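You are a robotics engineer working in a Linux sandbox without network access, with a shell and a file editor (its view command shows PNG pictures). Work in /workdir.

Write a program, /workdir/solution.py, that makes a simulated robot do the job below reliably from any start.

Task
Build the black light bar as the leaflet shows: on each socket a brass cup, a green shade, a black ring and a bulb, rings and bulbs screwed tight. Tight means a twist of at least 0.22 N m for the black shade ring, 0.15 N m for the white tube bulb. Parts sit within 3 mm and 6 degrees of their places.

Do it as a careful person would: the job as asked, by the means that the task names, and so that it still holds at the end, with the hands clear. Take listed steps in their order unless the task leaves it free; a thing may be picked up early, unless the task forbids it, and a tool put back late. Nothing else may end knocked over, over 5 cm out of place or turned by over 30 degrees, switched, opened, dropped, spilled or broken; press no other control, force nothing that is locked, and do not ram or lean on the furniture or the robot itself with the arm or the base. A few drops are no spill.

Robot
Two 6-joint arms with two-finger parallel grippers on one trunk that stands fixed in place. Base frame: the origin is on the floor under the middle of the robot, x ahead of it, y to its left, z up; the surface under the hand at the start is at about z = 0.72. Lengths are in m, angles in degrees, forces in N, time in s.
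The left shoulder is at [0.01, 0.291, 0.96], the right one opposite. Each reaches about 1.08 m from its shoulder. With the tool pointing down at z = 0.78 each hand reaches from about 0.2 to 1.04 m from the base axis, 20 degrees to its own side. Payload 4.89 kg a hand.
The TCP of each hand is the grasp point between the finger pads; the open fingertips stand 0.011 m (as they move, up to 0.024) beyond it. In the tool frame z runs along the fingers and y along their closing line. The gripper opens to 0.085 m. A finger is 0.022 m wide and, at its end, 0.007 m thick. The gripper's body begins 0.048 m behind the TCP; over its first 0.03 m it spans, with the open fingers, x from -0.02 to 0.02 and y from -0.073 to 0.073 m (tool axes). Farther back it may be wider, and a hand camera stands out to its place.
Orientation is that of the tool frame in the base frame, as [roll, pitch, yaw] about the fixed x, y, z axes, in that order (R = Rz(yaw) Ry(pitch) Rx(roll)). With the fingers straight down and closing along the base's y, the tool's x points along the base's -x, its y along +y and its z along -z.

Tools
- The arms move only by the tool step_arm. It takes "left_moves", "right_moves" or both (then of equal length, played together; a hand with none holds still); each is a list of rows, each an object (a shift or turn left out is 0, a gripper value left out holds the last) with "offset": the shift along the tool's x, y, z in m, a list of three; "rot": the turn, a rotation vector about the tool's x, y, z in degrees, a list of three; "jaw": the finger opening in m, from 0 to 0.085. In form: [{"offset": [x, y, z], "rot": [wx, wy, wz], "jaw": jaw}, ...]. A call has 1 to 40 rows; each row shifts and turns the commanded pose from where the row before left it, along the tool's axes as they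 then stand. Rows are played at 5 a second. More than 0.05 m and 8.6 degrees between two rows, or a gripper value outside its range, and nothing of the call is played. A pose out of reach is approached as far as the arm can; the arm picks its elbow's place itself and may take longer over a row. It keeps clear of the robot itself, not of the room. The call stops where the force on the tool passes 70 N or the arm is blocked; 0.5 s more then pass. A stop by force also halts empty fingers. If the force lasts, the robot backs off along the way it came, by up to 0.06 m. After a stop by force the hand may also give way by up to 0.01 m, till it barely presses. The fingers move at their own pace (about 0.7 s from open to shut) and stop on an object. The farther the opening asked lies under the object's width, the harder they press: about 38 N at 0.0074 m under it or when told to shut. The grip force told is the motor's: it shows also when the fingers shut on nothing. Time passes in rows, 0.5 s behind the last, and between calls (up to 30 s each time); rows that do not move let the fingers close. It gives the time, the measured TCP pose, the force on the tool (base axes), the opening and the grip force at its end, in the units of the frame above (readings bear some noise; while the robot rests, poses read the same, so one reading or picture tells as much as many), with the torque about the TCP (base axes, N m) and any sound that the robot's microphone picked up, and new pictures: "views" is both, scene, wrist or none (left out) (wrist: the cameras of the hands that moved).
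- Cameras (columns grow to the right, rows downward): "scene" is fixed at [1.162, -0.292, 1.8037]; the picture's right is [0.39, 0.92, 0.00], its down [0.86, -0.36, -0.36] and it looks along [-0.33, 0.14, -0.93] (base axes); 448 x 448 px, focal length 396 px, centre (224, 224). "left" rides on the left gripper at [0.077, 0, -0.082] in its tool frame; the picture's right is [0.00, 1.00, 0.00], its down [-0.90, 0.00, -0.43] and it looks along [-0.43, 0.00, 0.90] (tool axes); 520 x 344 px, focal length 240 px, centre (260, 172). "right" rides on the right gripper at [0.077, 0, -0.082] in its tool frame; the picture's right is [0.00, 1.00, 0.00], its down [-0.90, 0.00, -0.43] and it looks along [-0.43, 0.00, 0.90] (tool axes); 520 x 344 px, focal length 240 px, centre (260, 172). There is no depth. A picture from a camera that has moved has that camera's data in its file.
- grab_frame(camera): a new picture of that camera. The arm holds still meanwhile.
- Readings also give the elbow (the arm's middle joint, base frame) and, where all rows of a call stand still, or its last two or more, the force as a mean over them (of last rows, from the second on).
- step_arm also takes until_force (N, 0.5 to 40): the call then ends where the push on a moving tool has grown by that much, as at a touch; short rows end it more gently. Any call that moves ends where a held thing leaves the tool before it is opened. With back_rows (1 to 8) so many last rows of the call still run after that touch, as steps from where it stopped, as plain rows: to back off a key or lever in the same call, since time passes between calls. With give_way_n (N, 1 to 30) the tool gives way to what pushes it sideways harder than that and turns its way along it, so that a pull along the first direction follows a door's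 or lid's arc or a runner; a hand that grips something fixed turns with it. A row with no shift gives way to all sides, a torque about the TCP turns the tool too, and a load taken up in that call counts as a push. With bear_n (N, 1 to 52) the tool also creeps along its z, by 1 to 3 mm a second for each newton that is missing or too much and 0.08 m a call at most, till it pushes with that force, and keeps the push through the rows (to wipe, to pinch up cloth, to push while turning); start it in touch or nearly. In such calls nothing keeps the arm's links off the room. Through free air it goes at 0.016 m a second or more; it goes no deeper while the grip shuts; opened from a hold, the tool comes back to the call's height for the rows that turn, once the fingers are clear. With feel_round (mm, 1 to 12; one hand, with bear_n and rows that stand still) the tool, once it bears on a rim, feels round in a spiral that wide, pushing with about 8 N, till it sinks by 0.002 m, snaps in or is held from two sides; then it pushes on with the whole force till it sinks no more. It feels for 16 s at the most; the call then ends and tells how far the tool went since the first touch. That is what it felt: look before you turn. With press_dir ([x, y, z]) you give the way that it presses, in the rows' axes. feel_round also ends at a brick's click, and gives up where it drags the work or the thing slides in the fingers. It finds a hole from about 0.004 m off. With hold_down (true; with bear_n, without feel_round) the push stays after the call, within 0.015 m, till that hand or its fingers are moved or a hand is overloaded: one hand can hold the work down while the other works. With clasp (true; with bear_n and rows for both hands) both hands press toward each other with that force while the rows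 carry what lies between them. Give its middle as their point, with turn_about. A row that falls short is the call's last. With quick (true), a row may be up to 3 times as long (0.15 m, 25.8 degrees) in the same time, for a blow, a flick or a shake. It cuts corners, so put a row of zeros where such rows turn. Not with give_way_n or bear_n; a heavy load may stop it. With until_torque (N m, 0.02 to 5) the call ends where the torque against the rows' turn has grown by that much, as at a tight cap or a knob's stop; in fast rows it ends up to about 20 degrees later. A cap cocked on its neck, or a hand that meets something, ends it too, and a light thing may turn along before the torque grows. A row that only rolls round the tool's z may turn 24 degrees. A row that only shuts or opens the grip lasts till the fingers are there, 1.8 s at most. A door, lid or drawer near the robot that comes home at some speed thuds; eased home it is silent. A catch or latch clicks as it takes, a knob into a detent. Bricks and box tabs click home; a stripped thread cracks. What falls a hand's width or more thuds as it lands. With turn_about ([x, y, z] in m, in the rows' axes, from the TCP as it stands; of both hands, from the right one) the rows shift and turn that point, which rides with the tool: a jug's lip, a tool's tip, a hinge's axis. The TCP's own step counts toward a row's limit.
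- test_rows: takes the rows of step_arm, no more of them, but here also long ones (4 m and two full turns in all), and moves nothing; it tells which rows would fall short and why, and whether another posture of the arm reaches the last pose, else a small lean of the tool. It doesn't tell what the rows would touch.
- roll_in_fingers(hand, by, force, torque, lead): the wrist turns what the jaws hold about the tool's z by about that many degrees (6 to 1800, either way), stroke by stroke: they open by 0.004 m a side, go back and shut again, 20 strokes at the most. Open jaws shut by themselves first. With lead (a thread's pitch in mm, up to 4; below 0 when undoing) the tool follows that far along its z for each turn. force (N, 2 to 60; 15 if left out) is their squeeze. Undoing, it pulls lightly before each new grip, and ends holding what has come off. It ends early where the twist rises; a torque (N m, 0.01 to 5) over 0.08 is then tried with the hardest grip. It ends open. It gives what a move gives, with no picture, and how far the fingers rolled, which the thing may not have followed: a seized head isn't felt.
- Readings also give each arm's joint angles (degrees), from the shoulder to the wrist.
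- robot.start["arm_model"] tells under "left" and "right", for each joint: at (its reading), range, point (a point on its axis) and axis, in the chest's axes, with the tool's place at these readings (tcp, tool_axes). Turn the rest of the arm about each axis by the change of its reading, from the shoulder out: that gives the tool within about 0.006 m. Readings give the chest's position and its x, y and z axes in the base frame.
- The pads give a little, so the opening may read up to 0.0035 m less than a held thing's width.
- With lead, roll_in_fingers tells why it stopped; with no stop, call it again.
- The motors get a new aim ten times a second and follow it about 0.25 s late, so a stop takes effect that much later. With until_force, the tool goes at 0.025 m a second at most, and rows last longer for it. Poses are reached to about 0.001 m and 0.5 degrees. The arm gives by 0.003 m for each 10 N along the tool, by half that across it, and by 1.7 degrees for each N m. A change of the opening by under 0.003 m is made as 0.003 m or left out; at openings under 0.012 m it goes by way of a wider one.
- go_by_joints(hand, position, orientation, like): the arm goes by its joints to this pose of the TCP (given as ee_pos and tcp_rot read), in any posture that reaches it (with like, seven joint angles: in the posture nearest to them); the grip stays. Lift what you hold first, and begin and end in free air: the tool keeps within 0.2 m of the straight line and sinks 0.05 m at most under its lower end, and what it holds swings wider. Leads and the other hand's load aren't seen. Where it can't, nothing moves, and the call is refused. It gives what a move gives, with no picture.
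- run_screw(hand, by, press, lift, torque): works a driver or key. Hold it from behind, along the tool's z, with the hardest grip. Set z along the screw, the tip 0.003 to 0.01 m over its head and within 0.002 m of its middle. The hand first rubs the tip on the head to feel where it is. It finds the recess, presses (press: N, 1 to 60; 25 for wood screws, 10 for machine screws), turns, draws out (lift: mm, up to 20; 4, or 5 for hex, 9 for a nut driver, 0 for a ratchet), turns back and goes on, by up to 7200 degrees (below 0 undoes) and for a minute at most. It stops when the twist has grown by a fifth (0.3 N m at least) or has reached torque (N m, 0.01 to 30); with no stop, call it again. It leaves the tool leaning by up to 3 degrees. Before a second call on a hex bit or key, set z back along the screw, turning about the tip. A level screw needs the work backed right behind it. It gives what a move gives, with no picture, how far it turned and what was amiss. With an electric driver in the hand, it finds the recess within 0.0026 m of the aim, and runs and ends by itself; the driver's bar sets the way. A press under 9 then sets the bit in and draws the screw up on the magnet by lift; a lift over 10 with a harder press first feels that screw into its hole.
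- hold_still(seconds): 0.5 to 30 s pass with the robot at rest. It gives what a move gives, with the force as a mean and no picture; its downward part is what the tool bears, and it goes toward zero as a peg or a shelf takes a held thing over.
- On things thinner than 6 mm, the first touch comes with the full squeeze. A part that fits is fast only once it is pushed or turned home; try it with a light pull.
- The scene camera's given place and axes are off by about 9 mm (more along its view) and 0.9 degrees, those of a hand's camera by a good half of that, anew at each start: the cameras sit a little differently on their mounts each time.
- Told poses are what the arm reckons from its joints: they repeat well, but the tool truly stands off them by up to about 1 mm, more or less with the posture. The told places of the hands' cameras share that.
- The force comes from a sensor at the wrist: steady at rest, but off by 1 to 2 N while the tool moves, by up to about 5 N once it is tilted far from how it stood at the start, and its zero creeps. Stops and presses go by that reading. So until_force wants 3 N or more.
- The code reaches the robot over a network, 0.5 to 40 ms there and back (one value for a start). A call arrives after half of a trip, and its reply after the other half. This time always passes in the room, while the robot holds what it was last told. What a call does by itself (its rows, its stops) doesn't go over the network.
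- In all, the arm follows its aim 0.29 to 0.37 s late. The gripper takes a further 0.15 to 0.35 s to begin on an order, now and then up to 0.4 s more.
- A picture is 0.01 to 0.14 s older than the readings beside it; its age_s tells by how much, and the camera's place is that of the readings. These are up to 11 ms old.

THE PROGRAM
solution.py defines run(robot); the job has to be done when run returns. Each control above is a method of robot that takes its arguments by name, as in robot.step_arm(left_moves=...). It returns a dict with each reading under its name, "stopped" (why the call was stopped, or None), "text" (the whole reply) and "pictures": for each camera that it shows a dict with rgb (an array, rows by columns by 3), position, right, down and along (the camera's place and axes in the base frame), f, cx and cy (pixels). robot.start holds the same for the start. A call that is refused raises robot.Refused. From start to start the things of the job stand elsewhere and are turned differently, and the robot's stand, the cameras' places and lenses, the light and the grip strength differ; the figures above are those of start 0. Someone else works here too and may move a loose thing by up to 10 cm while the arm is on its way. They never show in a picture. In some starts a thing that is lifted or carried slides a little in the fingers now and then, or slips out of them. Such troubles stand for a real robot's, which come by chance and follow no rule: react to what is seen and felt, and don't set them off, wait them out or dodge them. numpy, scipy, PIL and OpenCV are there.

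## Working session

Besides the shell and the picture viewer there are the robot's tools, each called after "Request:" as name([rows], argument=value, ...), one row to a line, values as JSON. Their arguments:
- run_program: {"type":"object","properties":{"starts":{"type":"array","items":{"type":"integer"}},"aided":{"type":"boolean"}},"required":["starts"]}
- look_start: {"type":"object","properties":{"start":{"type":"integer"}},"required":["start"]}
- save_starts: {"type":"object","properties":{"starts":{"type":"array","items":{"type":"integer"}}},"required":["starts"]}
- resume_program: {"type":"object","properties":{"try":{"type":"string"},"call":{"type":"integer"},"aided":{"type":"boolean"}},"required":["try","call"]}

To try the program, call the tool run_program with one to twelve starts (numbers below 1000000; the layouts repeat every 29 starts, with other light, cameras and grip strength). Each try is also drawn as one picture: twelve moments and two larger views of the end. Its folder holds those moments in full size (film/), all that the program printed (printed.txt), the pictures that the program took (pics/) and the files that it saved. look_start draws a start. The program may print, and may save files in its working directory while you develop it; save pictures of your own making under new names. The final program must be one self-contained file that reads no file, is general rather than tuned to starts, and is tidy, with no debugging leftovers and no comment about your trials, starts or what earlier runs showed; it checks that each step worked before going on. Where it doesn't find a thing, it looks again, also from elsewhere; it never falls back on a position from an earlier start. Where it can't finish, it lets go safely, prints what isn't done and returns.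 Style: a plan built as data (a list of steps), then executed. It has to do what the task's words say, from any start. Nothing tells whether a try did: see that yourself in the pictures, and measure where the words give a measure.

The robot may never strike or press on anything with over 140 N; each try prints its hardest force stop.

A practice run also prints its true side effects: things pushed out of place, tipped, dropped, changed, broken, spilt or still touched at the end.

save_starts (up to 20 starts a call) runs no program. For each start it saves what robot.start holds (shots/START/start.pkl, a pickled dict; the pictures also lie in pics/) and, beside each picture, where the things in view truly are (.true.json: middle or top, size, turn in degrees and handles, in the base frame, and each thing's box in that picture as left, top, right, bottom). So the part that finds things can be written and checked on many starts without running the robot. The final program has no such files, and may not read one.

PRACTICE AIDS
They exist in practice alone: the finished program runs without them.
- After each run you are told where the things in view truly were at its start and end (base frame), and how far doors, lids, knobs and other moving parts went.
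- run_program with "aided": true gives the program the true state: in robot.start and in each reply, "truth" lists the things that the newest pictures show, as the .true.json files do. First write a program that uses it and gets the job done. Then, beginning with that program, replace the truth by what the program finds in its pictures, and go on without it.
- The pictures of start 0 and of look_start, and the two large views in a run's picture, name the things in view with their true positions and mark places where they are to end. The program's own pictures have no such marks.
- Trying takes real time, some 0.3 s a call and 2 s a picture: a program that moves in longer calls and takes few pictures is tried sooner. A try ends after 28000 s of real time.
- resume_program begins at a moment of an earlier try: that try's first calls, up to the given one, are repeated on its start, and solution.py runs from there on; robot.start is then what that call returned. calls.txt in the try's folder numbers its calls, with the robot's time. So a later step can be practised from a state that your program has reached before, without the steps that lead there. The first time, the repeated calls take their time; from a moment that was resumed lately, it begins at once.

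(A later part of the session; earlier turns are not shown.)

```bash
cd /workdir; cat src/c_plan.py
```

```text
# ------------------------------------------------------------------ grasp planning

class Part(NamedTuple):
    """How a part is held and where it ends. Heights are those of its foot over the table."""
    width: float        # across the grip
    set_down: float     # where it comes to rest when put on its socket
    home: float         # where it is when the job is done
    pitch: float = 0.0  # of its thread, in mm
    twist: float = 0.0  # that it is tightened with, in N m

    @property
    def thread(self):
        """The turn that takes it from where it is set down to where it is home."""
        return (self.set_down - self.home) / self.pitch * 360_000


PARTS = {
    "cup": Part(0.054, 0.025, 0.025),
    "shade": Part(0.005, 0.051, 0.051),
    "ring": Part(0.0545, 0.063, 0.054, 3.0, 0.42),
    "bulb": Part(0.045, 0.0625, 0.0525, 3.6, 0.32),
}
SLEEVES = ("cup", "ring")                    # plain tubes, which may fall over and roll
SCREWING = {"ring": 0.0075, "bulb": 0.054}   # the fingertips' height over the part's foot
BULB_BASE = 0.026                            # the width of a bulb's screw base
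WALL_GRIP = 0.0435                           # how much narrower a cup or a ring is when held by its wall
GRIP_SLACK = 0.0038                          # how far the opening may differ from the width of what it holds
SEAT_SLACK = 0.005                           # how far a height that is seen or felt may be off
STROKE_START = -60                           # the wrist's roll where screwing begins
STAGING = 2.5                                # what a stop on the table is reckoned to cost
HOVER = 0.085
SPINS = turn(Z, np.arange(0, 360, 6.0))


class Grasp(NamedTuple):
    pose: np.ndarray    # of the tool, in the part's frame
    width: float        # of what is between the fingers
    opening: float      # on the way there
    cost: float
    sets: bool          # whether a part that is held so can be set on a socket


def grip_pose(width, pitch, height, depth, side=0.0):
    """The tool, pitched about its closing line, with its fingertips this far past a point of the part."""
    return shift((0, side, height)) @ turn(Y, 180 + pitch) @ shift((depth - finger_tip(width)) * Z)


def grasps(kind, pose):
    """The ways to hold a part that rests in this pose, best first, each good at any spin about its axis."""
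    part, upright, found = PARTS[kind], pose[2, 2] > 0.8, []

    def add(cost, *grip, width=part.width):
        held = grip_pose(width, *grip)
        for play, extra in ((0.0155, 0.0), (0.008, 0.6))[:1 if kind == "shade" else 2]:
            found.append(Grasp(held, width, width + play, cost + extra, held[2, 2] < -0.4 and width == part.width))

    if kind == "shade":
        for pitch, side in product((0, -12, 12, -24, 24), (0.061, -0.061)):
            add(abs(pitch) / 20, pitch, 0.037, 0.009, side)
    elif upright and kind == "bulb":
        for pitch in (36, -36, 43, -43, 50, -50, 57):       # steep enough to lay it down with
            add((abs(pitch) - 36) / 50, pitch, 0.072, 0.011)
    elif upright:
        for pitch in range(-42, 43, 7):
            lean, depth = np.radians(abs(pitch)), 0.0075 if abs(pitch) > 25 else 0.014 if kind == "cup" else 0.009
            tips = 0.0052 if kind == "cup" else 0.0032
            add((pitch / 25) ** 2 + abs(pitch) / 50, pitch, tips + depth * np.cos(lean) + 0.011 * np.sin(lean), depth)
        for pitch, sign in product((9, 18, *range(27, 46, 3)), (1, -1)):    # by the rim or the wall, for reach or room
            rim = sign * pitch, 2 * KINDS[kind].middle, 0.005 if pitch > 25 else 0.008
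            add(pitch / 10 + 1, *rim)
            for side in (0.0215, -0.0215):
                add(pitch / 10 + 4, *rim, side, width=part.width - WALL_GRIP)
    else:
        pitches = (36, 43, 50, 57, 64, 72, 81, 90, 102, 114, 124, 133, 142)
        for pitch, sign, depth in product(pitches, (1, -1), (0.011, 0.0045)):
            cost = 0.3 * (sign < 0) + 0.8 * (depth < 0.01)
            if kind == "bulb":
                add(cost, sign * pitch, 0.068, depth)
                add(cost + 0.3, sign * pitch, 0.056, depth)
                add(cost + 0.9, sign * pitch, 0.078, depth)
                add(cost + 2.0, sign * pitch, 0.013, depth, width=BULB_BASE)
            else:
                add(cost, sign * pitch, KINDS[kind].middle, depth)
                add(cost + 0.3, sign * pitch, KINDS[kind].middle + 0.008, depth)    # this leaves room to stand it up
    return sorted(found, key=lambda grasp: grasp.cost)


def way_out(tools):
    """The steepest way up that keeps a part between the fingers."""
    closing = tools[..., :3, 1]
    return unit(Z - closing * closing[..., 2:])


def table_tracks(tools):
    """Tool poses on the way between a part on the table and the hover over it."""
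    return np.stack([shift(way_out(tools) * rise) @ tools for rise in (0, 0.02, 0.045, HOVER)], 1)


def socket_tracks(kind, tools):
    """Tool poses on the way between a part set down on its socket and the hover over it."""
    top = SOCKET_TOP - PARTS[kind].set_down + 0.015
    return np.stack([shift(rise * Z) @ tools for rise in (0, top / 2, top)], 1)


def release_opening(kind):
    return PARTS[kind].width + 0.009


class Move(NamedTuple):
    """One carry: who takes what how, and where the tool is at the pick and at the set-down."""
    cost: float
    arm: Arm
    thing: Thing
    grasp: Grasp
    pick: np.ndarray
    drop: np.ndarray
    socket: int = None


def cheapest(moves):
    return min((move for move in moves if move and np.isfinite(move.cost)), key=lambda move: move.cost, default=None)


class Planner:
    """Chooses carries and screwing postures that are in reach and clear of everything."""

    def __init__(self, room):
        self.room = room

    def picks(self, arm, poses, grasp, without):
        """For each pose of a part on the table: the cost of taking it with this grasp, and the tool's pose."""
        tools = poses[:, None] @ SPINS @ grasp.pose
        able = (tools[..., 2, 2] < -0.5) & (np.abs(tools[..., 2, 1]) < 0.62)
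        cost = np.where(able, 5 * tools[..., 2, 1] ** 2, np.inf)
        cost[able] += self.room.strain(arm, table_tracks(tools[able]), hand_balls(grasp.opening), without)
        best = np.arange(len(poses)), cost.argmin(1)
        return cost[best] + grasp.cost, tools[best]

    def pick(self, arm, thing, grasp):
        cost, tools = self.picks(arm, thing.pose[None], grasp, (thing,))
        return cost[0], tools[0]

    def set_on(self, arm, thing, hold, socket, like=None):
        """The cost and the tool's pose for setting a part on a socket, the tool being at hold in the part's frame."""
        tools = self.room.seat(socket, PARTS[thing.kind].set_down) @ SPINS @ hold
        hand = hand_balls(release_opening(thing.kind))
        cost = self.room.strain(arm, socket_tracks(thing.kind, tools), hand, (thing,))
        if like is not None:
            cost += np.array([gap(like, tool)[1] for tool in tools]) / 60
        return cost.min(), tools[cost.argmin()]

    def best_socket(self, arm, thing, hold, sockets):
        """Of these sockets the easiest, the tool's pose there, and the mean cost of all; None if none is in reach."""
        options = [(*self.set_on(arm, thing, hold, socket), socket) for socket in sockets]
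        cost, drop, socket = min(options, key=lambda option: option[0], default=(np.inf, None, None))
        if np.isfinite(cost):
            return socket, drop, max(cost, np.mean([min(option[0], 2 * STAGING) for option in options]))
        return None

    def direct(self, thing, sockets):
        """The best single carry of a part to one of these sockets, with a grasp that suits the others too; or None."""
        best = None
        for grasp in grasps(thing.kind, thing.pose):
            if best and grasp.cost > best.cost:
                break
            for arm in self.room.arms if grasp.sets else ():
                taking, pick = self.pick(arm, thing, grasp)
                goal = np.isfinite(taking) and self.best_socket(arm, thing, grasp.pose, sockets)
                if goal:
                    socket, drop, setting = goal
                    best = cheapest([best, Move(taking + setting, arm, thing, grasp, pick, drop, socket)])
        return best

    def free_rests(self, thing, count=40):
        """Poses in which a part could rest on open places of the table."""
        spots, others = self.room.spots, self.room.without(thing) + self.room.bounds
        room = np.min([other.distance(spots + (TABLE + 0.015) * Z) for other in others], axis=0)
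        chosen = []
        for index in np.argsort(-room):
            if room[index] > KINDS[thing.kind].size + 0.01 and len(chosen) < count:
                if all(np.linalg.norm(spots[index] - spot) > 0.055 for spot in chosen):
                    chosen.append(spots[index])
        return (shift(np.reshape(chosen, (-1, 1, 3))) @ usual_rests(thing.kind)).reshape(-1, 4, 4)

    def onward(self, thing, rests, sockets):
        """What it would cost to bring a part from each of these resting poses to one of the sockets."""
        cost = np.full(len(rests), np.inf)
        for arm in self.room.arms if len(rests) else ():
            ways = [(self.best_socket(arm, thing, grasp.pose, sockets), grasp) for grasp in grasps(thing.kind, rests[0])
                    if grasp.sets and grasp.cost < 0.7]
            ways = [(goal[2], grasp) for goal, grasp in ways if goal]
            for setting, grasp in sorted(ways, key=lambda way: way[0] + way[1].cost)[:4]:
                cost = np.minimum(cost, setting + self.picks(arm, rests, grasp, (thing,))[0])
        return cost

    def aside(self, thing, sockets=(), later=None):
        """The best carry of a part to another place on the table, from where it can later go to one of the sockets."""
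        rests, moves = self.free_rests(thing), []
        extra = np.linalg.norm(rests[:, :3, 3] - thing.middle, axis=1)
        if sockets:
            extra += (later or self).onward(thing, rests, sockets)
        best = np.argsort(extra)[:min(np.isfinite(extra).sum(), 150)]
        for arm in self.room.arms if len(best) else ():
            ways = [(*self.pick(arm, thing, grasp), grasp) for grasp in grasps(thing.kind, thing.pose)]
            for taking, pick, grasp in sorted(ways, key=lambda way: way[0])[:8]:
                if np.isfinite(taking):
                    cost, drops = self.picks(arm, rests[best], grasp, (thing,))
                    cost += extra[best] - grasp.cost
                    moves.append(Move(STAGING + taking + cost.min(), arm, thing, grasp, pick, drops[cost.argmin()]))
        return cheapest(moves)

    def choose_top(self, part):
        """Cups and rings are alike at both ends, so one that has fallen over is taken by the end that is easier."""
        def cost(pose):
            part.pose, sockets = pose, self.room.open_to(part)
            move = self.direct(part, sockets) or self.aside(part, sockets)
            return move.cost if move else np.inf

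        if part.kind in SLEEVES and part.socket is None and part.axis[2] < 0.8:
            part.pose = min(part.pose, part.pose @ about(KINDS[part.kind].middle * Z, turn(X, 180)), key=cost)

    def shared_out(self, parts, sockets):
        """Share the parts out among the sockets at the least cost: each with its socket and its carry, if any."""
        moves = {(part, socket): self.direct(part, [socket]) for part in parts for socket in sockets}
        cost = {key: min(move.cost, 2 * STAGING) if move else 2 * STAGING for key, move in moves.items()}
        order = min(permutations(sockets, len(parts)), key=lambda order: sum(cost[key] for key in zip(parts, order)))
        return [(part, [socket], moves[part, socket]) for part, socket in zip(parts, order)]

    def next_move(self, kind):
        """The next carry that brings a part of this kind nearer to a socket. One that is in the way comes first."""
        room = self.room
        parts = [part for part in room.loose(kind) if room.in_the_way(part)][:1] or room.loose(kind)
        if not parts:
            raise Trouble(f"a {kind} is missing")
        for part in parts:
            self.choose_top(part)
        if kind == "bulb":      # which socket's thread takes a bulb shows only when it is set in
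            options = [(part, room.open_to(part), self.direct(part, room.open_to(part))) for part in parts]
        else:
            options = self.shared_out(parts, room.open_to(parts[0]))
        for part, sockets, move in sorted(options, key=lambda option: option[2].cost if option[2] else np.inf):
            if not move or move.cost > STAGING + 1:
                move = cheapest([move, self.aside(part, sockets)])
            if move:
                return move
        move = cheapest(self.aside(other) for other in room.on_table()
                        if any(0 < np.linalg.norm(other.middle - part.middle) < 0.12 for part in parts))
        if not move:
            raise Trouble(f"no {kind} can be reached")
        return move

    def early_move(self):
        """A carry that takes a part from where the shades, once they are on, would bar the way to it; or None."""
        room = copy(self.room)
        room.things = [thing for thing in room.things if thing.kind != "shade"]
        room.things += [Thing("shade", room.seat(socket, PARTS["shade"].home)) for socket in range(len(SOCKETS))]
        later, parts = Planner(room), room.loose("ring") + room.loose("bulb")
        for part in parts:
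            cost = np.inf
            for grasp, arm in product(grasps(part.kind, part.pose), room.arms):
                if cost > STAGING:
                    cost = min(cost, later.picks(arm, part.pose[None], grasp, parts)[0][0] - grasp.cost / 2)
            move = self.aside(part, [1], later) if cost > STAGING else None
            if move and move.cost < cost + 2 * STAGING:
                return move
        return None

    def over_socket(self, thing):
        """The arm and the tool's pose for screwing a part: along its axis, or leaning a little to gain reach."""
        part, height, options = PARTS[thing.kind], thing.pose[2, 3] - self.room.bar.pose[2, 3], []
        for arm in self.room.arms:
            hand = hand_balls(part.width + 0.008)
            tool = self.room.seat(thing.socket, height) @ grip_pose(part.width, 0, SCREWING[thing.kind], 0)
            outward = unit((tool[:3, 3] - arm.base) * (1, 1, 0))
            for lean in (0, 1.5, 3, 4.5, 6):
                tools = about(tool[:3, 3], turn(np.cross(outward, Z), lean)) @ tool @ SPINS
                tracks = np.stack([shift(rise * Z) @ tools for rise in (part.home - height, 0, 0.035)], 1)
                joints = arm.joints(tracks)
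                if arm.in_range(joints).all(-1).any():
                    roll = joints[:, 0, 5]
                    cost = self.room.strain(arm, tracks[np.abs(roll) < 130], hand, (thing,)).max()
                    options.append((cost + lean / 2, arm, tools[np.abs(roll - STROKE_START).argmin()]))
        cost, arm, tool = min(options, key=lambda option: option[0], default=(np.inf, None, None))
        if not np.isfinite(cost):
            raise Trouble(f"the {thing.kind} on socket {thing.socket + 1} can't be reached from above")
        return arm, tool

    def kept(self, move, before):
        """The same carry for a part that has turned out to be a little off its former pose, or None if it won't do."""
        thing, hand = move.thing, hand_balls(move.grasp.opening)
        pick = thing.pose @ np.linalg.inv(before) @ move.pick
        strain = self.room.strain(move.arm, table_tracks(pick[None]), hand, (thing,))[0]
        return move._replace(pick=pick) if strain < move.cost + 1 else None

    def set_down(self, arm, thing, holds):
        """The tool's pose for laying a held part on the table near by, by the first of these holds that allows it."""
        rests = self.free_rests(thing)
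        for grasp in holds:
            cost, tools = self.picks(arm, rests, grasp, (thing,))
            if np.isfinite(cost).any():
                return tools[(cost + 3 * np.linalg.norm(rests[:, :3, 3] - thing.middle, axis=1)).argmin()]
        raise Trouble(f"there is no place to put the {thing.kind} down")

    def viewpoints(self, hand, target, distance):
        """Tool poses, well clear of everything, from which a hand's camera looks at a point; and their costs."""
        leans = np.array([turn(Y, 180 + pitch) @ turn(X, roll) for pitch in (-20, 0, 20, 40) for roll in (-20, 0, 20)])
        tools = (SPINS[::3, None] @ leans).reshape(-1, 4, 4)
        tools = shift(target - tools[:, :3, :3] @ place(hand.camera, distance * Z)) @ tools
        tools = tools[(tools @ hand.camera)[:, 2, 2] < -0.72]
        cost = self.room.strain(hand.arm, tools[:, None], hand.balls())
        tools, cost = tools[np.isfinite(cost)], cost[np.isfinite(cost)]
        roomy = self.room.clearance(hand.arm, hand.arm.joints(tools), hand.balls()) > 0.029
        return tools[roomy], cost[roomy]

    def vantage(self, hands, target, distance=0.3, unlike=None):
        """The hand and the tool's pose for an easy slanting view of a point, unlike the given view; or None."""
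        views = []
        for hand in hands:
            for tool, cost in zip(*self.viewpoints(hand, target, distance)):
                sight = (tool @ hand.camera)[:3, 2]
                cost += abs(angle(sight, -Z) - 25) / 40 - (angle(sight, target - unlike.eye) / 40 if unlike else 0)
                views.append((cost, hand, tool))
        return min(views, key=lambda view: view[0])[1:] if views else None

    def calibration_views(self, hand):
        """Tool poses that show the sockets from near and far, and from directions as different as may be."""
        tops = np.array([self.room.seat(socket, SOCKET_TOP + 0.003)[:3, 3] for socket in range(len(SOCKETS))])
        chosen = []
        for socket, distance in ((0, 0.2), (2, 0.2), (1, 0.2), (0, 0.32), (2, 0.32), (1, 0.32), (1, 0.26)):
            tools, cost = self.viewpoints(hand, tops[socket], distance)
            hidden = np.array([(~hand.sight(tool).shows(tops, self.room.all("leaflet"))).sum() for tool in tools])
            novelty = np.array([min([gap(other, tool)[1] for other in chosen] + [90]) for tool in tools])
            if (hidden < 2).any():
                chosen.append(tools[np.where(hidden < 2, np.sqrt(novelty) - cost - hidden, -np.inf).argmax()])
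        return sorted(chosen, key=lambda tool: hand.arm.joints(tool)[5])

    def peek(self, hand, hover, merit):
        """Of the free poses round about the hover, the one that has the most merit and isn't far off."""
        steps = product((0.03, 0.06, 0.09), (0.01, 0.04, 0.07), COMPASS)
        tools = shift([away * way + up * Z for away, up, way in steps]) @ hover
        joints = hand.arm.joints(tools)
        able = hand.arm.in_range(joints)
        able[able] = self.room.clearance(hand.arm, joints[able], hand.balls(), (hand.held,)) > 0.008
        return max(tools[able], key=lambda tool: merit(tool) - 2 * gap(tool, hover)[0], default=hover)

    def part_view(self, hand, hover, thing):
        """The hover over a part or, if the fingers hide much of the part there, a pose near it."""
        def merit(tool):
            return hand.sight(tool).share(thing, self.room.things)

        tool = self.peek(hand, hover, merit)
        return tool if merit(hover) < 0.7 * merit(tool) else hover

    def socket_view(self, hand, hover, socket):
        """A pose near the hover from which the camera sees the socket past the part in the hand."""
        def merit(tool):
            held = Thing(hand.held.kind, tool @ np.linalg.inv(hand.hold))
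            return hand.sight(tool).shows(rim, others + [held], 0.002).mean()

        rim = place(self.room.seat(socket, SOCKET_TOP), 0.019 * spokes(np.arange(12) * np.pi / 6))
        others = [thing for thing in self.room.without(hand.held) if thing.kind != "bar"]
        return self.peek(hand, hover, merit)
```

```bash
cd /workdir; cat src/d_vision.py
```

```text
# -------------------------------------------------------------------------- vision

# Agreements between a thing and a picture: worth a closer look, there, well fitted, and beyond doubt.
LIKELY, SEEN, GOOD, SURE = 0.36, 0.48, 0.62, 0.74
SIGHT = 0.95    # the depth up to which things are sought in a picture


@dataclass(eq=False)
class Mount:
    """How a camera truly sits, in the frame in which it is told to sit."""
    pose: np.ndarray

    @property
    def middle(self):
        return np.zeros(3)


class Match(NamedTuple):
    """Edge points of a thing, in its own frame, and the lines in a picture on which they were seen."""
    view: "View"
    thing: Thing
    points: np.ndarray
    pixels: np.ndarray
    normals: np.ndarray
    weights: np.ndarray

    def misses(self):
        return ((self.view.pixels(place(self.thing.pose, self.points)) - self.pixels) * self.normals).sum(1)


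class View:
    """A picture, the camera that took it, and balls round the parts of the robot that may be in the way."""

    def __init__(self, picture, mount, shields):
        self.told = frame(np.stack([picture[name] for name in ("right", "down", "along")], 1), picture["position"])
        self.mount, self.shields = mount, shields
        self.focal, self.centre = picture["f"], np.array([picture["cx"], picture["cy"]]) - 0.5
        self.rgb = cv2.GaussianBlur(np.asarray(picture["rgb"], np.float32), (0, 0), 0.6)

    @property
    def pose(self):
        return self.told @ self.mount.pose

    @property
    def eye(self):
        return self.pose[:3, 3]

    def pixels(self, points):
        seen = local(self.pose, points)
        return seen[..., :2] / np.maximum(seen[..., 2:], 1e-3) * self.focal + self.centre

    def scale(self, point):
        """Pixels to the metre at a point."""
        return self.focal / max(local(self.pose, point)[2], 0.03)

    def close_to(self, thing):
        return self.scale(thing.middle) > 600

    def sample(self, image, pixels):
        return cv2.remap(image, pixels.astype(np.float32), None, cv2.INTER_LINEAR, borderMode=cv2.BORDER_REPLICATE)

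    def frames(self, pixels):
        return ((pixels > 2) & (pixels < np.array(self.rgb.shape[1::-1]) - 3)).all(-1)

    def shows(self, points, things, margin=-0.0004):
        """Which points are in the picture and hidden neither by the robot nor by one of the things."""
        free = self.frames(self.pixels(points))
        away = np.linalg.norm(points - self.eye, axis=1)
        rays = (points - self.eye) / away[:, None]
        screens = [(*self.shields, None)] + [(thing.middle[None], KINDS[thing.kind].size, thing) for thing in things]
        for centres, radii, solid in screens:
            along = rays @ (centres - self.eye).T
            beside = ((centres - self.eye) ** 2).sum(1) - along ** 2
            if solid is None:
                free &= ~((beside < (radii + margin) ** 2) & (along > 0) & (along < away[:, None])).any(1)
                continue
            crossing = np.flatnonzero(free & (beside[:, 0] < (radii + margin) ** 2) & (along[:, 0] - radii < away))
            depths = np.minimum(along[crossing] + np.linspace(-radii, radii, 90), away[crossing, None] - 0.002)
            free[crossing] = solid.distance(self.eye + depths[..., None] * rays[crossing, None]).min(1) > margin
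        return free

    def edges(self, thing, things):
        edges = thing.edges(self.eye)
        return edges.only(self.shows(edges.points, {thing, *things}))

    def share(self, thing, things):
        """The share of a thing's edges that the picture has in it."""
        return len(self.edges(thing, things).points) / len(thing.edges(self.eye).points)

    def match(self, thing, things, reach):
        """Seek each visible edge point of a thing this many pixels to either side of where it should be."""
        points, runs, outs, cues = self.edges(thing, things)
        if not len(points):
            return Match(self, thing, points, np.zeros((0, 2)), np.zeros((0, 2)), np.zeros(0))
        pixels = self.pixels(points)
        normals = unit(self.pixels(points + 1e-4 * runs) - pixels)[:, ::-1] * (1, -1)
        normals *= np.sign(((self.pixels(points + 1e-4 * outs) - pixels) * normals).sum(1))[:, None]
        offsets = np.arange(-reach - 1.5, reach + 1.6, 0.5)
        across = pixels[:, None] + offsets[:, None] * normals[:, None]
        along = normals[:, None, ::-1] * (1, -1)
        profile = sum(self.sample(self.rgb, across + side * along) for side in (-1, 0, 1)) / 3
        step = (profile[:, :-4] - profile[:, 4:]) / (profile.mean((1, 2), keepdims=True) + 12)
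        step = np.where(cues.any(1)[:, None], np.einsum("nmc,nc->nm", step, cues), np.abs(step).mean(2))
        before, here, after, offsets = step[:, :-2], step[:, 1:-1], step[:, 2:], offsets[3:-3]
        peaks = np.where((here >= before) & (here > after), here, 0)
        best = np.arange(len(points)), (np.tanh(peaks / 0.4) * np.exp(-(offsets / reach) ** 2 / 2)).argmax(1)
        fine = (before - after)[best] / np.minimum(4 * (before + after - 2 * here)[best], -1e-6)
        found = pixels + (offsets[best[1]] + np.clip(fine, -0.25, 0.25))[:, None] * normals
        weights = np.clip((peaks[best] - 0.03) / 0.12, 0, 1)
        return Match(self, thing, local(thing.pose, points), found, normals, weights)

    def agreement(self, thing, things, least=0.25):
        """The share of a thing's visible edges that the picture bears out; lower where less than the least share shows.

        A dim thing is judged by its shading as well or, from afar, by that alone."""
        shares = [self.likeness(thing, things, np.zeros((1, 3)))[0]] if thing.dim else []
        if not thing.dim or self.close_to(thing):
            match = self.match(thing, things, 2)
            slack = max(0.8, 0.0009 * self.scale(thing.middle))
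            borne = np.minimum(2 * match.weights, 1) * np.exp(-(match.misses() / slack) ** 2 / 2)
            shares.append(borne.sum() / max(len(borne), least * len(thing.edges(self.eye).points)))
        return float(np.mean(shares))

    def shading(self, thing):
        """Points on and around a black thing, and how dark each is, as a log, for three amounts of gloss on its top."""
        size, ahead = KINDS[thing.kind].size, unit(thing.middle - self.eye)
        disc = patch((0, 0), 1.5 * size, size / 8)
        disc = disc[np.linalg.norm(disc, axis=1) < 1.5 * size]
        rays = unit(place(shift(thing.middle) @ swing(Z, ahead), disc) - self.eye)
        depths = np.linalg.norm(thing.middle - self.eye) + np.linspace(-size, size, 60)
        along = self.eye + depths[:, None] * rays[:, None]
        inside = thing.distance(along) < 0.0003
        hit, surface = inside.any(1), along[np.arange(len(rays)), inside.argmax(1)]
        lit = hit & (thing.distance(surface + 0.002 * Z) > 0.0007)
        ground = self.eye + rays * (TABLE - self.eye[2]) / np.minimum(rays[:, 2:], -0.1)
        beside = np.maximum(np.linalg.norm((ground - thing.middle)[:, :2], axis=1) - 0.8 * size, 0)
        shade = np.where(hit, 1.5, 0.75 * np.exp(-beside / 0.008))
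        return np.where(hit[:, None], surface, ground), np.where(lit[:, None], (0.1, 0.35, 0.7), shade[:, None])

    def likeness(self, thing, things, offsets, thin=1):
        """How much the picture is like the shading of a black thing shifted by each of the offsets, from 0 to 1."""
        points, tones = (column[::thin] for column in self.shading(thing))
        if things:
            shown = self.shows(points, [other for other in things if other is not thing], 0.006)
            if shown.mean() < 0.4 or not (tones[shown, -1] > 0.4).any():
                return np.zeros(len(offsets))
            points, tones = points[shown], tones[shown]
        pixels = self.pixels(points + offsets[:, None])
        logs = np.log(self.sample(self.rgb, pixels) + 8)
        slopes = np.linalg.qr(np.c_[np.ones(len(tones)), pixels[0]])[0]
        light, shades = (rows - rows @ slopes @ slopes.T for rows in (logs.mean(2), tones.T))
        contrast = -light @ shades.T / (shades ** 2).sum(1)
        explained = ((unit(light) @ unit(shades).T) ** 2 * np.clip(contrast / 0.5, 0, 1)).max(1)
        warmth = (logs[..., 0] - logs[..., 2])[:, tones[:, -1] > 0.4].mean(1)
        return explained * np.clip((0.3 - warmth) / 0.15, 0, 1) * self.frames(pixels).mean(1)

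    def softened(self, kind, point):
        """The log of the picture, as blurred as suits a search for this kind of thing near a point."""
        blur = 0.3 * KINDS[kind].grid * self.focal / np.linalg.norm(self.eye - point)
        return np.log(cv2.GaussianBlur(self.rgb, (0, 0), max(0.3, blur)) + 12)

    def contrast(self, logs, edges, grid, offsets):
        """How much these edges stand out, give or take a step of the grid, when shifted by each of the offsets."""
        edges = edges.only(np.linspace(0, len(edges.points) - 1, 48).astype(int))
        inner, outer = (self.pixels(edges.points + side * grid * edges.outs + offsets[:, None]) for side in (-0.8, 0.8))
        step = self.sample(logs, inner) - self.sample(logs, outer)
        step = np.where(edges.cues.any(1), np.einsum("snc,nc->sn", step, edges.cues), np.abs(step.sum(2)) / 5)
        return (np.tanh(step / 0.2) * self.frames(outer)).mean(1)

    def search(self, kind, rests, spots, count):
        """The poses, each a resting pose shifted to one of the spots, at which a thing's edges stand out most."""
        sort = KINDS[kind]
        middles = spots + place(rests[0], sort.middle * Z)
        spots = spots[self.shows(middles, []) & (local(self.pose, middles)[:, 2] < SIGHT)]
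        if not len(spots):
            return []
        centre = spots.mean(0) + TABLE * Z
        logs, span = self.softened(kind, centre), np.linalg.norm(self.eye - centre)
        tiles = np.unique(np.floor((spots - spots.min(0)) / (0.2 * span)), axis=0, return_inverse=True)[1].ravel()
        scores = np.zeros((len(spots), len(rests)))
        for tile, (index, rest) in product(range(tiles.max() + 1), enumerate(rests)):
            group = spots[tiles == tile]
            thing, offsets = Thing(kind, shift(group.mean(0)) @ rest), group - group.mean(0)
            scores[tiles == tile, index] = (self.likeness(thing, [], offsets, thin=3) if thing.dim else
                                            self.contrast(logs, thing.edges(self.eye), sort.grid, offsets))
        poses, best = [], scores.max(1)
        while len(poses) < count and best.max() > 0.1:
            spot = best.argmax()
            poses.append(shift(spots[spot]) @ rests[scores[spot].argmax()])
            best[np.linalg.norm(spots - spots[spot], axis=1) < 0.5 * sort.size] = 0
        return poses


class Freedom(NamedTuple):
    """How far something may be off: along and about three axes, in metres and degrees."""
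    shifts: tuple
    turns: tuple
    axes: np.ndarray = np.eye(3)


ON_TABLE = Freedom((0.02, 0.02, 0.0001), (0.03, 0.03, 15))
ROUGHLY = Freedom((0.02, 0.02, 0.02), (0.03, 0.03, 15))
NEARLY_FIXED = Freedom((0.004, 0.004, 0.0001), (0.03, 0.03, 0.3))
IN_BLOCK = Freedom((0.003, 0.003, 0.0001), (1, 1, 0.1))
ON_SOCKET = Freedom((0.002, 0.002, 0.01), (4, 4, 0.1))
ANYHOW = Freedom((0.01, 0.01, 0.01), (15, 15, 15))
HAND_CAMERA = Freedom((0.006, 0.006, 0.006), (0.6, 0.6, 0.6))


class Fit:
    """Moves things and camera mounts, within their freedom, until they agree with the edges in pictures."""

    def __init__(self, freedoms):
        self.freedoms = freedoms
        self.slots = {body: slice(6 * index, 6 * index + 6) for index, body in enumerate(freedoms)}
        self.starts = {body: (body.pose, body.middle) for body in freedoms}
        self.spread = np.concatenate([np.r_[f.shifts, np.radians(f.turns)] for f in freedoms.values()])
        self.state = np.zeros(len(self.spread))

    def slopes(self, match):
        """How the misses of a match change with the state."""
        view, thing = match.view, match.thing
        points = place(thing.pose, match.points)
        seen = local(view.pose, points)
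        pull = np.c_[match.normals, -(match.normals * seen[:, :2]).sum(1) / seen[:, 2]] * view.focal / seen[:, 2:]
        slopes = np.zeros((len(points), len(self.state)))
        levers = (view.mount, seen, -pull), (thing, points - thing.middle, pull @ view.pose[:3, :3].T)
        for body, arms, pulls in levers:
            if body in self.slots:
                axes = self.freedoms[body].axes
                slopes[:, self.slots[body]] = np.c_[pulls @ axes, np.cross(arms, pulls) @ axes]
        return slopes * self.spread

    def solve(self, matches, slack):
        """Settle on these matches; one that misses by much more than slack pixels counts for little."""
        for _ in range(4):
            stiffness, load = np.eye(len(self.state)), -self.state
            for match in matches:
                misses, slopes = match.misses(), self.slopes(match)
                weighted = slopes.T * match.weights / (1 + (misses / slack) ** 2)
                stiffness, load = stiffness + weighted @ slopes, load - weighted @ misses
            self.state = self.state + np.linalg.solve(stiffness, load)
            for body, (pose, middle) in self.starts.items():
                offset, spin = (self.state * self.spread)[self.slots[body]].reshape(2, 3) @ self.freedoms[body].axes.T
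                body.pose = shift(offset) @ about(middle, frame(Rotation.from_rotvec(spin).as_matrix())) @ pose

    def run(self, pairs, things, reach):
        """Match and solve in turn on pairs of a view and a thing, from this reach in metres down to a pixel or two."""
        for share in (1.0, 0.6, 0.3, 0.15, 0.0):
            reaches = [max(2.0, np.ceil(share * reach * view.scale(thing.middle))) for view, thing in pairs]
            matches = [view.match(thing, things, pixels) for (view, thing), pixels in zip(pairs, reaches)]
            self.solve(matches, max(reaches) / 4)


def witnesses(views, thing, others):
    """The few views that show the most of a thing, and show it largest."""
    worth = {view: view.share(thing, others) ** 2 * view.scale(thing.middle) for view in views}
    return [view for view in sorted(views, key=worth.get, reverse=True)[:3] if worth[view] >= 0.4 * max(worth.values())]


def accord(views, thing, others, least=0.25):
    return np.mean([view.agreement(thing, others, least) for view in views])


def snap(views, thing, others, freedom, reach):
    """Move a thing to where the views show it, if that is within reach."""
    if thing.dim:
        for step in (reach / 2, reach / 6, reach / 18):
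            offsets = patch((0, 0), 2 * step, step)
            likeness = sum(view.likeness(thing, others, offsets) for view in views)
            thing.pose = shift(offsets[likeness.argmax()] * (likeness.max() > 0)) @ thing.pose
    if not thing.dim or thing.axis[2] < 0.8 or views[0].close_to(thing):
        Fit({thing: freedom}).run([(view, thing) for view in views], others, reach / 3 if thing.dim else reach)


def locate(views, thing, others, freedom, motions, least=0.25, enough=GOOD, toll=0):
    """Fit a thing from where it should be and, till it fits well enough, from after each of these motions.

    Returns the best agreement, less a toll for each metre moved, and its pose; the thing itself stays as it is."""
    best, views = (0.0, thing.pose), witnesses(views, thing, others)
    for motion in [np.eye(4), *motions]:
        if best[0] < enough:
            guess = Thing(thing.kind, motion @ thing.pose)
            snap(views, guess, others, freedom, 0.004)
            merit = accord(views, guess, others, least) - toll * gap(thing.pose, guess.pose)[0]
            best = max(best, (merit, guess.pose), key=lambda pair: pair[0])
    return best


def nudges(*distances):
    """Level shifts to all sides by each of these distances."""
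    return shift([way * distance for distance in distances
                  for way in spokes(np.linspace(0, 2 * np.pi, round(distance / 0.001), endpoint=False))])


def patch(centre, half, step):
    """A square grid of spots on the floor plan."""
    axes = [np.arange(middle - reach, middle + reach + 1e-9, step)
            for middle, reach in zip(centre[:2], np.broadcast_to(half, 2))]
    return np.stack(np.meshgrid(*axes, [0.0]), -1).reshape(-1, 3)


def overlaps(thing, others):
    if thing.kind not in PARTS:
        return any(other.distance(thing.middle) < 0.01 for other in others)
    centres, radii = thing.balls()
    if thing.kind == "bulb" and thing.axis[2] > 0.8:
        others = [other for other in others if other.kind != "block"]
    nested = thing.kind != "shade" and thing.pose[2, 3] > TABLE + 0.001
    return any((other.distance(centres) - 0.3 * radii).min() < 0 or
               np.linalg.norm(other.middle - thing.middle) < 0.02 and not (nested and other.kind == "shade")
               for other in others)


def distinct(found):
    """Of things with their agreements, the likeliest first, without those that a likelier one leaves no room for."""
    kept = []
    for agreement, thing in sorted(found, key=lambda pair: -pair[0]):
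        if not overlaps(thing, [other for _, other in kept]):
            kept.append((agreement, thing))
    return kept


def candidates(views, kind, rests, spots, known, count):
    """Up to count things of a kind that the views may show on these spots, each with its agreement."""
    found = []
    for view in views:
        for pose in view.search(kind, rests, spots, count + 4):
            thing = Thing(kind, pose)
            settled = [other for agreement, other in found if agreement > GOOD]
            if not any(np.linalg.norm(other.middle - thing.middle) < 0.02 for other in settled):
                best = witnesses(views, thing, known)
                snap(best, thing, known, ON_TABLE, 1.5 * KINDS[kind].grid)
                if not overlaps(thing, known):
                    found = distinct(found + [(accord(best, thing, known, 0.6), thing)])
        if sum(agreement > GOOD + 0.04 for agreement, _ in found) >= count:
            break
    return found[:count]


def any_pose(views, rough, others):
    """The pose, at any slant and at any depth along the first view's sight, in which the views best show a part.

    Returns the agreement and the part."""
    kind, grid, ray = rough.kind, KINDS[rough.kind].grid, rough.middle - views[0].eye
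    rises = np.arange(-0.028, 0.05, 1.5 * grid)
    offsets = np.concatenate([patch((0, 0), 4 * grid, grid) + ray * rise / ray[2] for rise in rises])
    logs, seeds = [view.softened(kind, rough.middle) for view in views], []
    for rest in slants(kind):
        thing = Thing(kind, shift(rough.middle * (1, 1, 0)) @ rest)
        score = sum(view.contrast(log, view.edges(thing, []), grid, offsets) for view, log in zip(views, logs))
        seeds.append((score.max(), Thing(kind, shift(offsets[score.argmax()]) @ thing.pose)))
    fits = []
    for _, thing in sorted(seeds, key=lambda seed: -seed[0])[:4]:
        for reach in (1.5 * grid, grid):
            Fit({thing: ANYHOW}).run([(view, thing) for view in views], others, reach)
        fits.append((accord(views, thing, others, 0.4), thing))
    return max(fits, key=lambda fit: fit[0])


def find_propped(views, kind, spots, known):
    """The best agreement of these views with a part that lies on or against the known things, and that part."""
    rests, best = slants(kind), (0.0, None)
    level = place(rests[0], KINDS[kind].middle * Z)
    spots = spots[np.min([thing.distance(spots + level) for thing in known], axis=0) < KINDS[kind].size + 0.005]
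    for view in views if len(views) > 1 else ():
        for pose in view.search(kind, rests, spots[np.linalg.norm(spots + level - view.eye, axis=1) < 0.4], 3):
            rough = Thing(kind, pose)
            others = witnesses([other for other in views if other is not view], rough, known)
            if all(other.share(rough, known) > 0.15 for other in others):
                agreement, thing = any_pose([view] + others, rough, known)
                if agreement > best[0] and not overlaps(thing, known):
                    best = agreement, thing
            if best[0] > GOOD:
                return best
    return best
```

```bash
cd /workdir; cat src/e_hand.py
```

```text
# --------------------------------------------------------------------------- motion

class Rig:
    """The robot's controls and its latest readings."""

    def __init__(self, robot):
        self.robot, self.readings = robot, dict(robot.start)

    def call(self, control, **arguments):
        try:
            reply = getattr(self.robot, control)(**arguments)
        except self.robot.Refused as refusal:
            raise Trouble(f"{control} was refused: {refusal}") from None
        self.readings.update(reply)
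        return reply


def eased(length, stride):
    """Shares of a way at which to put rows so that the hand gathers and loses speed gently."""
    times = np.linspace(0, 1, int(1.5 * length / stride + 2.5 * min(length / stride, 1)) + 2)[1:]
    return times ** 2 * (3 - 2 * times)


def between(start, end, shares):
    spin = Rotation.from_matrix(start[:3, :3].T @ end[:3, :3]).as_rotvec()
    axes = start[:3, :3] @ Rotation.from_rotvec(np.outer(shares, spin)).as_matrix()
    return frame(axes, start[:3, 3] + np.outer(shares, end[:3, 3] - start[:3, 3]))


class Hand:
    """One arm and its gripper: where they are, what they hold, and their moves."""

    STILL = {"offset": [0.0, 0.0, 0.0]}
    TURN_AS_LENGTH = 0.0055   # a degree of turn counts as this much way when rows are spaced

    def __init__(self, rig, room, arm):
        self.rig, self.room, self.arm, self.side = rig, room, arm, arm.side
        self.mount = Mount(np.eye(4))
        self.view = self.camera = None                  # the last view, and the camera's pose in the tool frame
        self.held = self.hold = self.grasp = None       # a part, the tool's pose in its frame, and the grasp

    def reading(self, name):
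        return np.array(self.rig.readings[f"{self.side}_{name}"], float)

    @property
    def pose(self):
        axes = Rotation.from_euler("xyz", self.reading("tcp_rot"), degrees=True).as_matrix()
        return frame(axes, self.reading("ee_pos"))

    @property
    def joints(self):
        return self.arm.joints(self.pose)

    @property
    def opening(self):
        return min(float(self.reading("opening")), 0.085)

    def balls(self):
        """Balls round the hand and what it holds, in the tool frame."""
        balls = hand_balls(self.opening)
        if self.held:
            centres, radii = Thing(self.held.kind, np.linalg.inv(self.hold)).balls()
            balls = np.r_[balls, np.c_[centres, radii, np.zeros_like(radii)]]
        return balls

    def play(self, rows, **options):
        """Play rows; returns the last reply, whose stop, if any, is the caller's to judge."""
        for first in range(0, len(rows), 40):
            reply = self.rig.call("step_arm", **{f"{self.side}_moves": rows[first:first + 40]}, **options)
            if reply["stopped"]:
                break
        if self.held:
            self.held.pose = self.pose @ np.linalg.inv(self.hold)
            if "left the tool" in (reply["stopped"] or "") or abs(self.opening - self.grasp.width) > GRIP_SLACK:
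                lost, self.held = self.held, None
                self.room.things.remove(lost)
                raise Trouble(f"the {lost.kind} slipped out of the {self.side} hand")
        return reply

    def follow(self, poses, **options):
        steps = np.linalg.inv(np.r_[self.pose[None], poses[:-1]]) @ poses
        spins = Rotation.from_matrix(steps[:, :3, :3]).as_rotvec(degrees=True)
        rows = [{"offset": step[:3, 3].tolist(), "rot": spin.tolist()} for step, spin in zip(steps, spins)]
        reply = self.play(rows, **options)
        if reply["stopped"] and not options:
            raise Trouble(f"the {self.side} arm stopped: {reply['stopped']}")
        return reply

    def line(self, goal, stride=0.015):
        """Go straight to a pose through free air."""
        length, turned = gap(self.pose, goal)
        self.follow(between(self.pose, goal, eased(length + turned * self.TURN_AS_LENGTH, stride)))

    def feel(self, goal, force):
        """Go slowly and straight toward a pose; returns whether something was touched on the way."""
        count = int(gap(self.pose, goal)[0] / 0.003) + 1
        poses = between(self.pose, goal, np.arange(1, count + 1) / count)
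        return bool(self.follow(poses, until_force=force)["stopped"])

    def sweep(self, way):
        """Go through joint postures, coming to rest at each."""
        for start, end in zip(way, way[1:]):
            shares = np.linspace(0, 1, 25)
            tools = self.arm.tool(start + shares[:, None] * (end - start))
            steps = [max(length, turned * self.TURN_AS_LENGTH) for length, turned in map(gap, tools, tools[1:])]
            gone = np.r_[0, np.cumsum(steps)]
            if gone[-1] > 1e-4:
                shares = np.interp(eased(gone[-1], 0.028 if self.held else 0.04) * gone[-1], gone, shares)
                self.follow(self.arm.tool(start + shares[:, None] * (end - start)))

    def travel(self, goal):
        """Go to a pose by a way that is clear of everything."""
        try:
            self.sweep(self.room.route(self.arm, self.joints, self.arm.joints(goal), self.balls(), (self.held,)))
            length, turned = gap(self.pose, goal)
            if length > 0.01 or turned > 3:
                raise Trouble(f"the {self.side} arm fell short by {length * 1000:.0f} mm and {turned:.0f} degrees")
        except Trouble:
            self.room.hitches.append(goal)
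            raise

    def reach_down(self, goal, thing):
        """Lower the open fingers round a part, ready to stop at a touch."""
        if self.feel(goal, 7):
            if gap(self.pose, goal)[0] > 0.003:
                self.room.hitches.append(goal)
                raise Trouble(f"the hand met something on the way down to the {thing.kind}")
            self.line(shift(0.001 * way_out(goal)) @ self.pose)

    def park(self):
        if np.abs(self.joints - Arm.PARKED).max() > 2:
            self.travel(self.arm.tool(Arm.PARKED))

    def set_jaw(self, opening):
        if abs(opening - self.opening) > 0.001:
            self.play([{"jaw": float(np.clip(opening, 0, 0.085))}] + [self.STILL] * 4)

    def grip(self, thing, grasp, pick):
        """Shut the fingers firmly on a part and make sure that it is between them."""
        self.set_jaw(grasp.width - 0.014)
        if abs(self.opening - grasp.width) > GRIP_SLACK:
            found = self.opening
            self.set_jaw(grasp.opening)
            raise Trouble(f"the fingers found {found * 1000:.0f} mm where the {thing.kind} should be")
        off_centre = local(self.pose, pick[:3, 3])[1]
        thing.pose = shift(-off_centre * self.pose[:3, 1]) @ thing.pose
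        self.held, self.hold, self.grasp = thing, np.linalg.inv(thing.pose) @ self.pose, grasp

    def release(self, opening):
        self.held = None
        self.set_jaw(opening)

    def shields(self, tool):
        """Balls round what may hide things from the camera: the gripper, its own arm and the other arm."""
        balls = hand_balls(self.opening)
        balls = balls[balls[:, 0] < 0.04]
        own = [column[:Arm.LONG_LINKS] for column in self.arm.balls(self.arm.joints(tool), balls)[:2]]
        pieces = (place(tool, balls[:, :3]), balls[:, 3] + 0.0015), own, self.room.idle[self.side]
        return [np.concatenate(column) for column in zip(*pieces)]

    def look(self):
        picture = self.play([self.STILL] * 2, views="wrist")["pictures"][self.side]
        self.view = View(picture, self.mount, self.shields(self.pose))
        self.camera = np.linalg.inv(self.pose) @ self.view.told
        return self.view

    def sight(self, tool):
        """The geometry of the view that the camera would have with the tool at this pose."""
        view = copy(self.view)
        view.told, view.shields = tool @ self.camera, self.shields(tool)
        return view

    def back_off(self):
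        """Rise from wherever the fingers are to where they are over everything on the table."""
        poses = shift(np.arange(0.005, 0.17, 0.005)[:, None] * way_out(self.pose)) @ self.pose
        in_reach = np.logical_and.accumulate(self.arm.in_range(self.arm.joints(poses)))
        poses = poses[in_reach & (poses[:, 2, 3] < TABLE + 0.2)]
        if len(poses):
            self.line(poses[-1], 0.008)


def make_way(hands, worker):
    """Only one arm is over the table at a time."""
    for hand in hands:
        if hand is not worker:
            hand.park()
```

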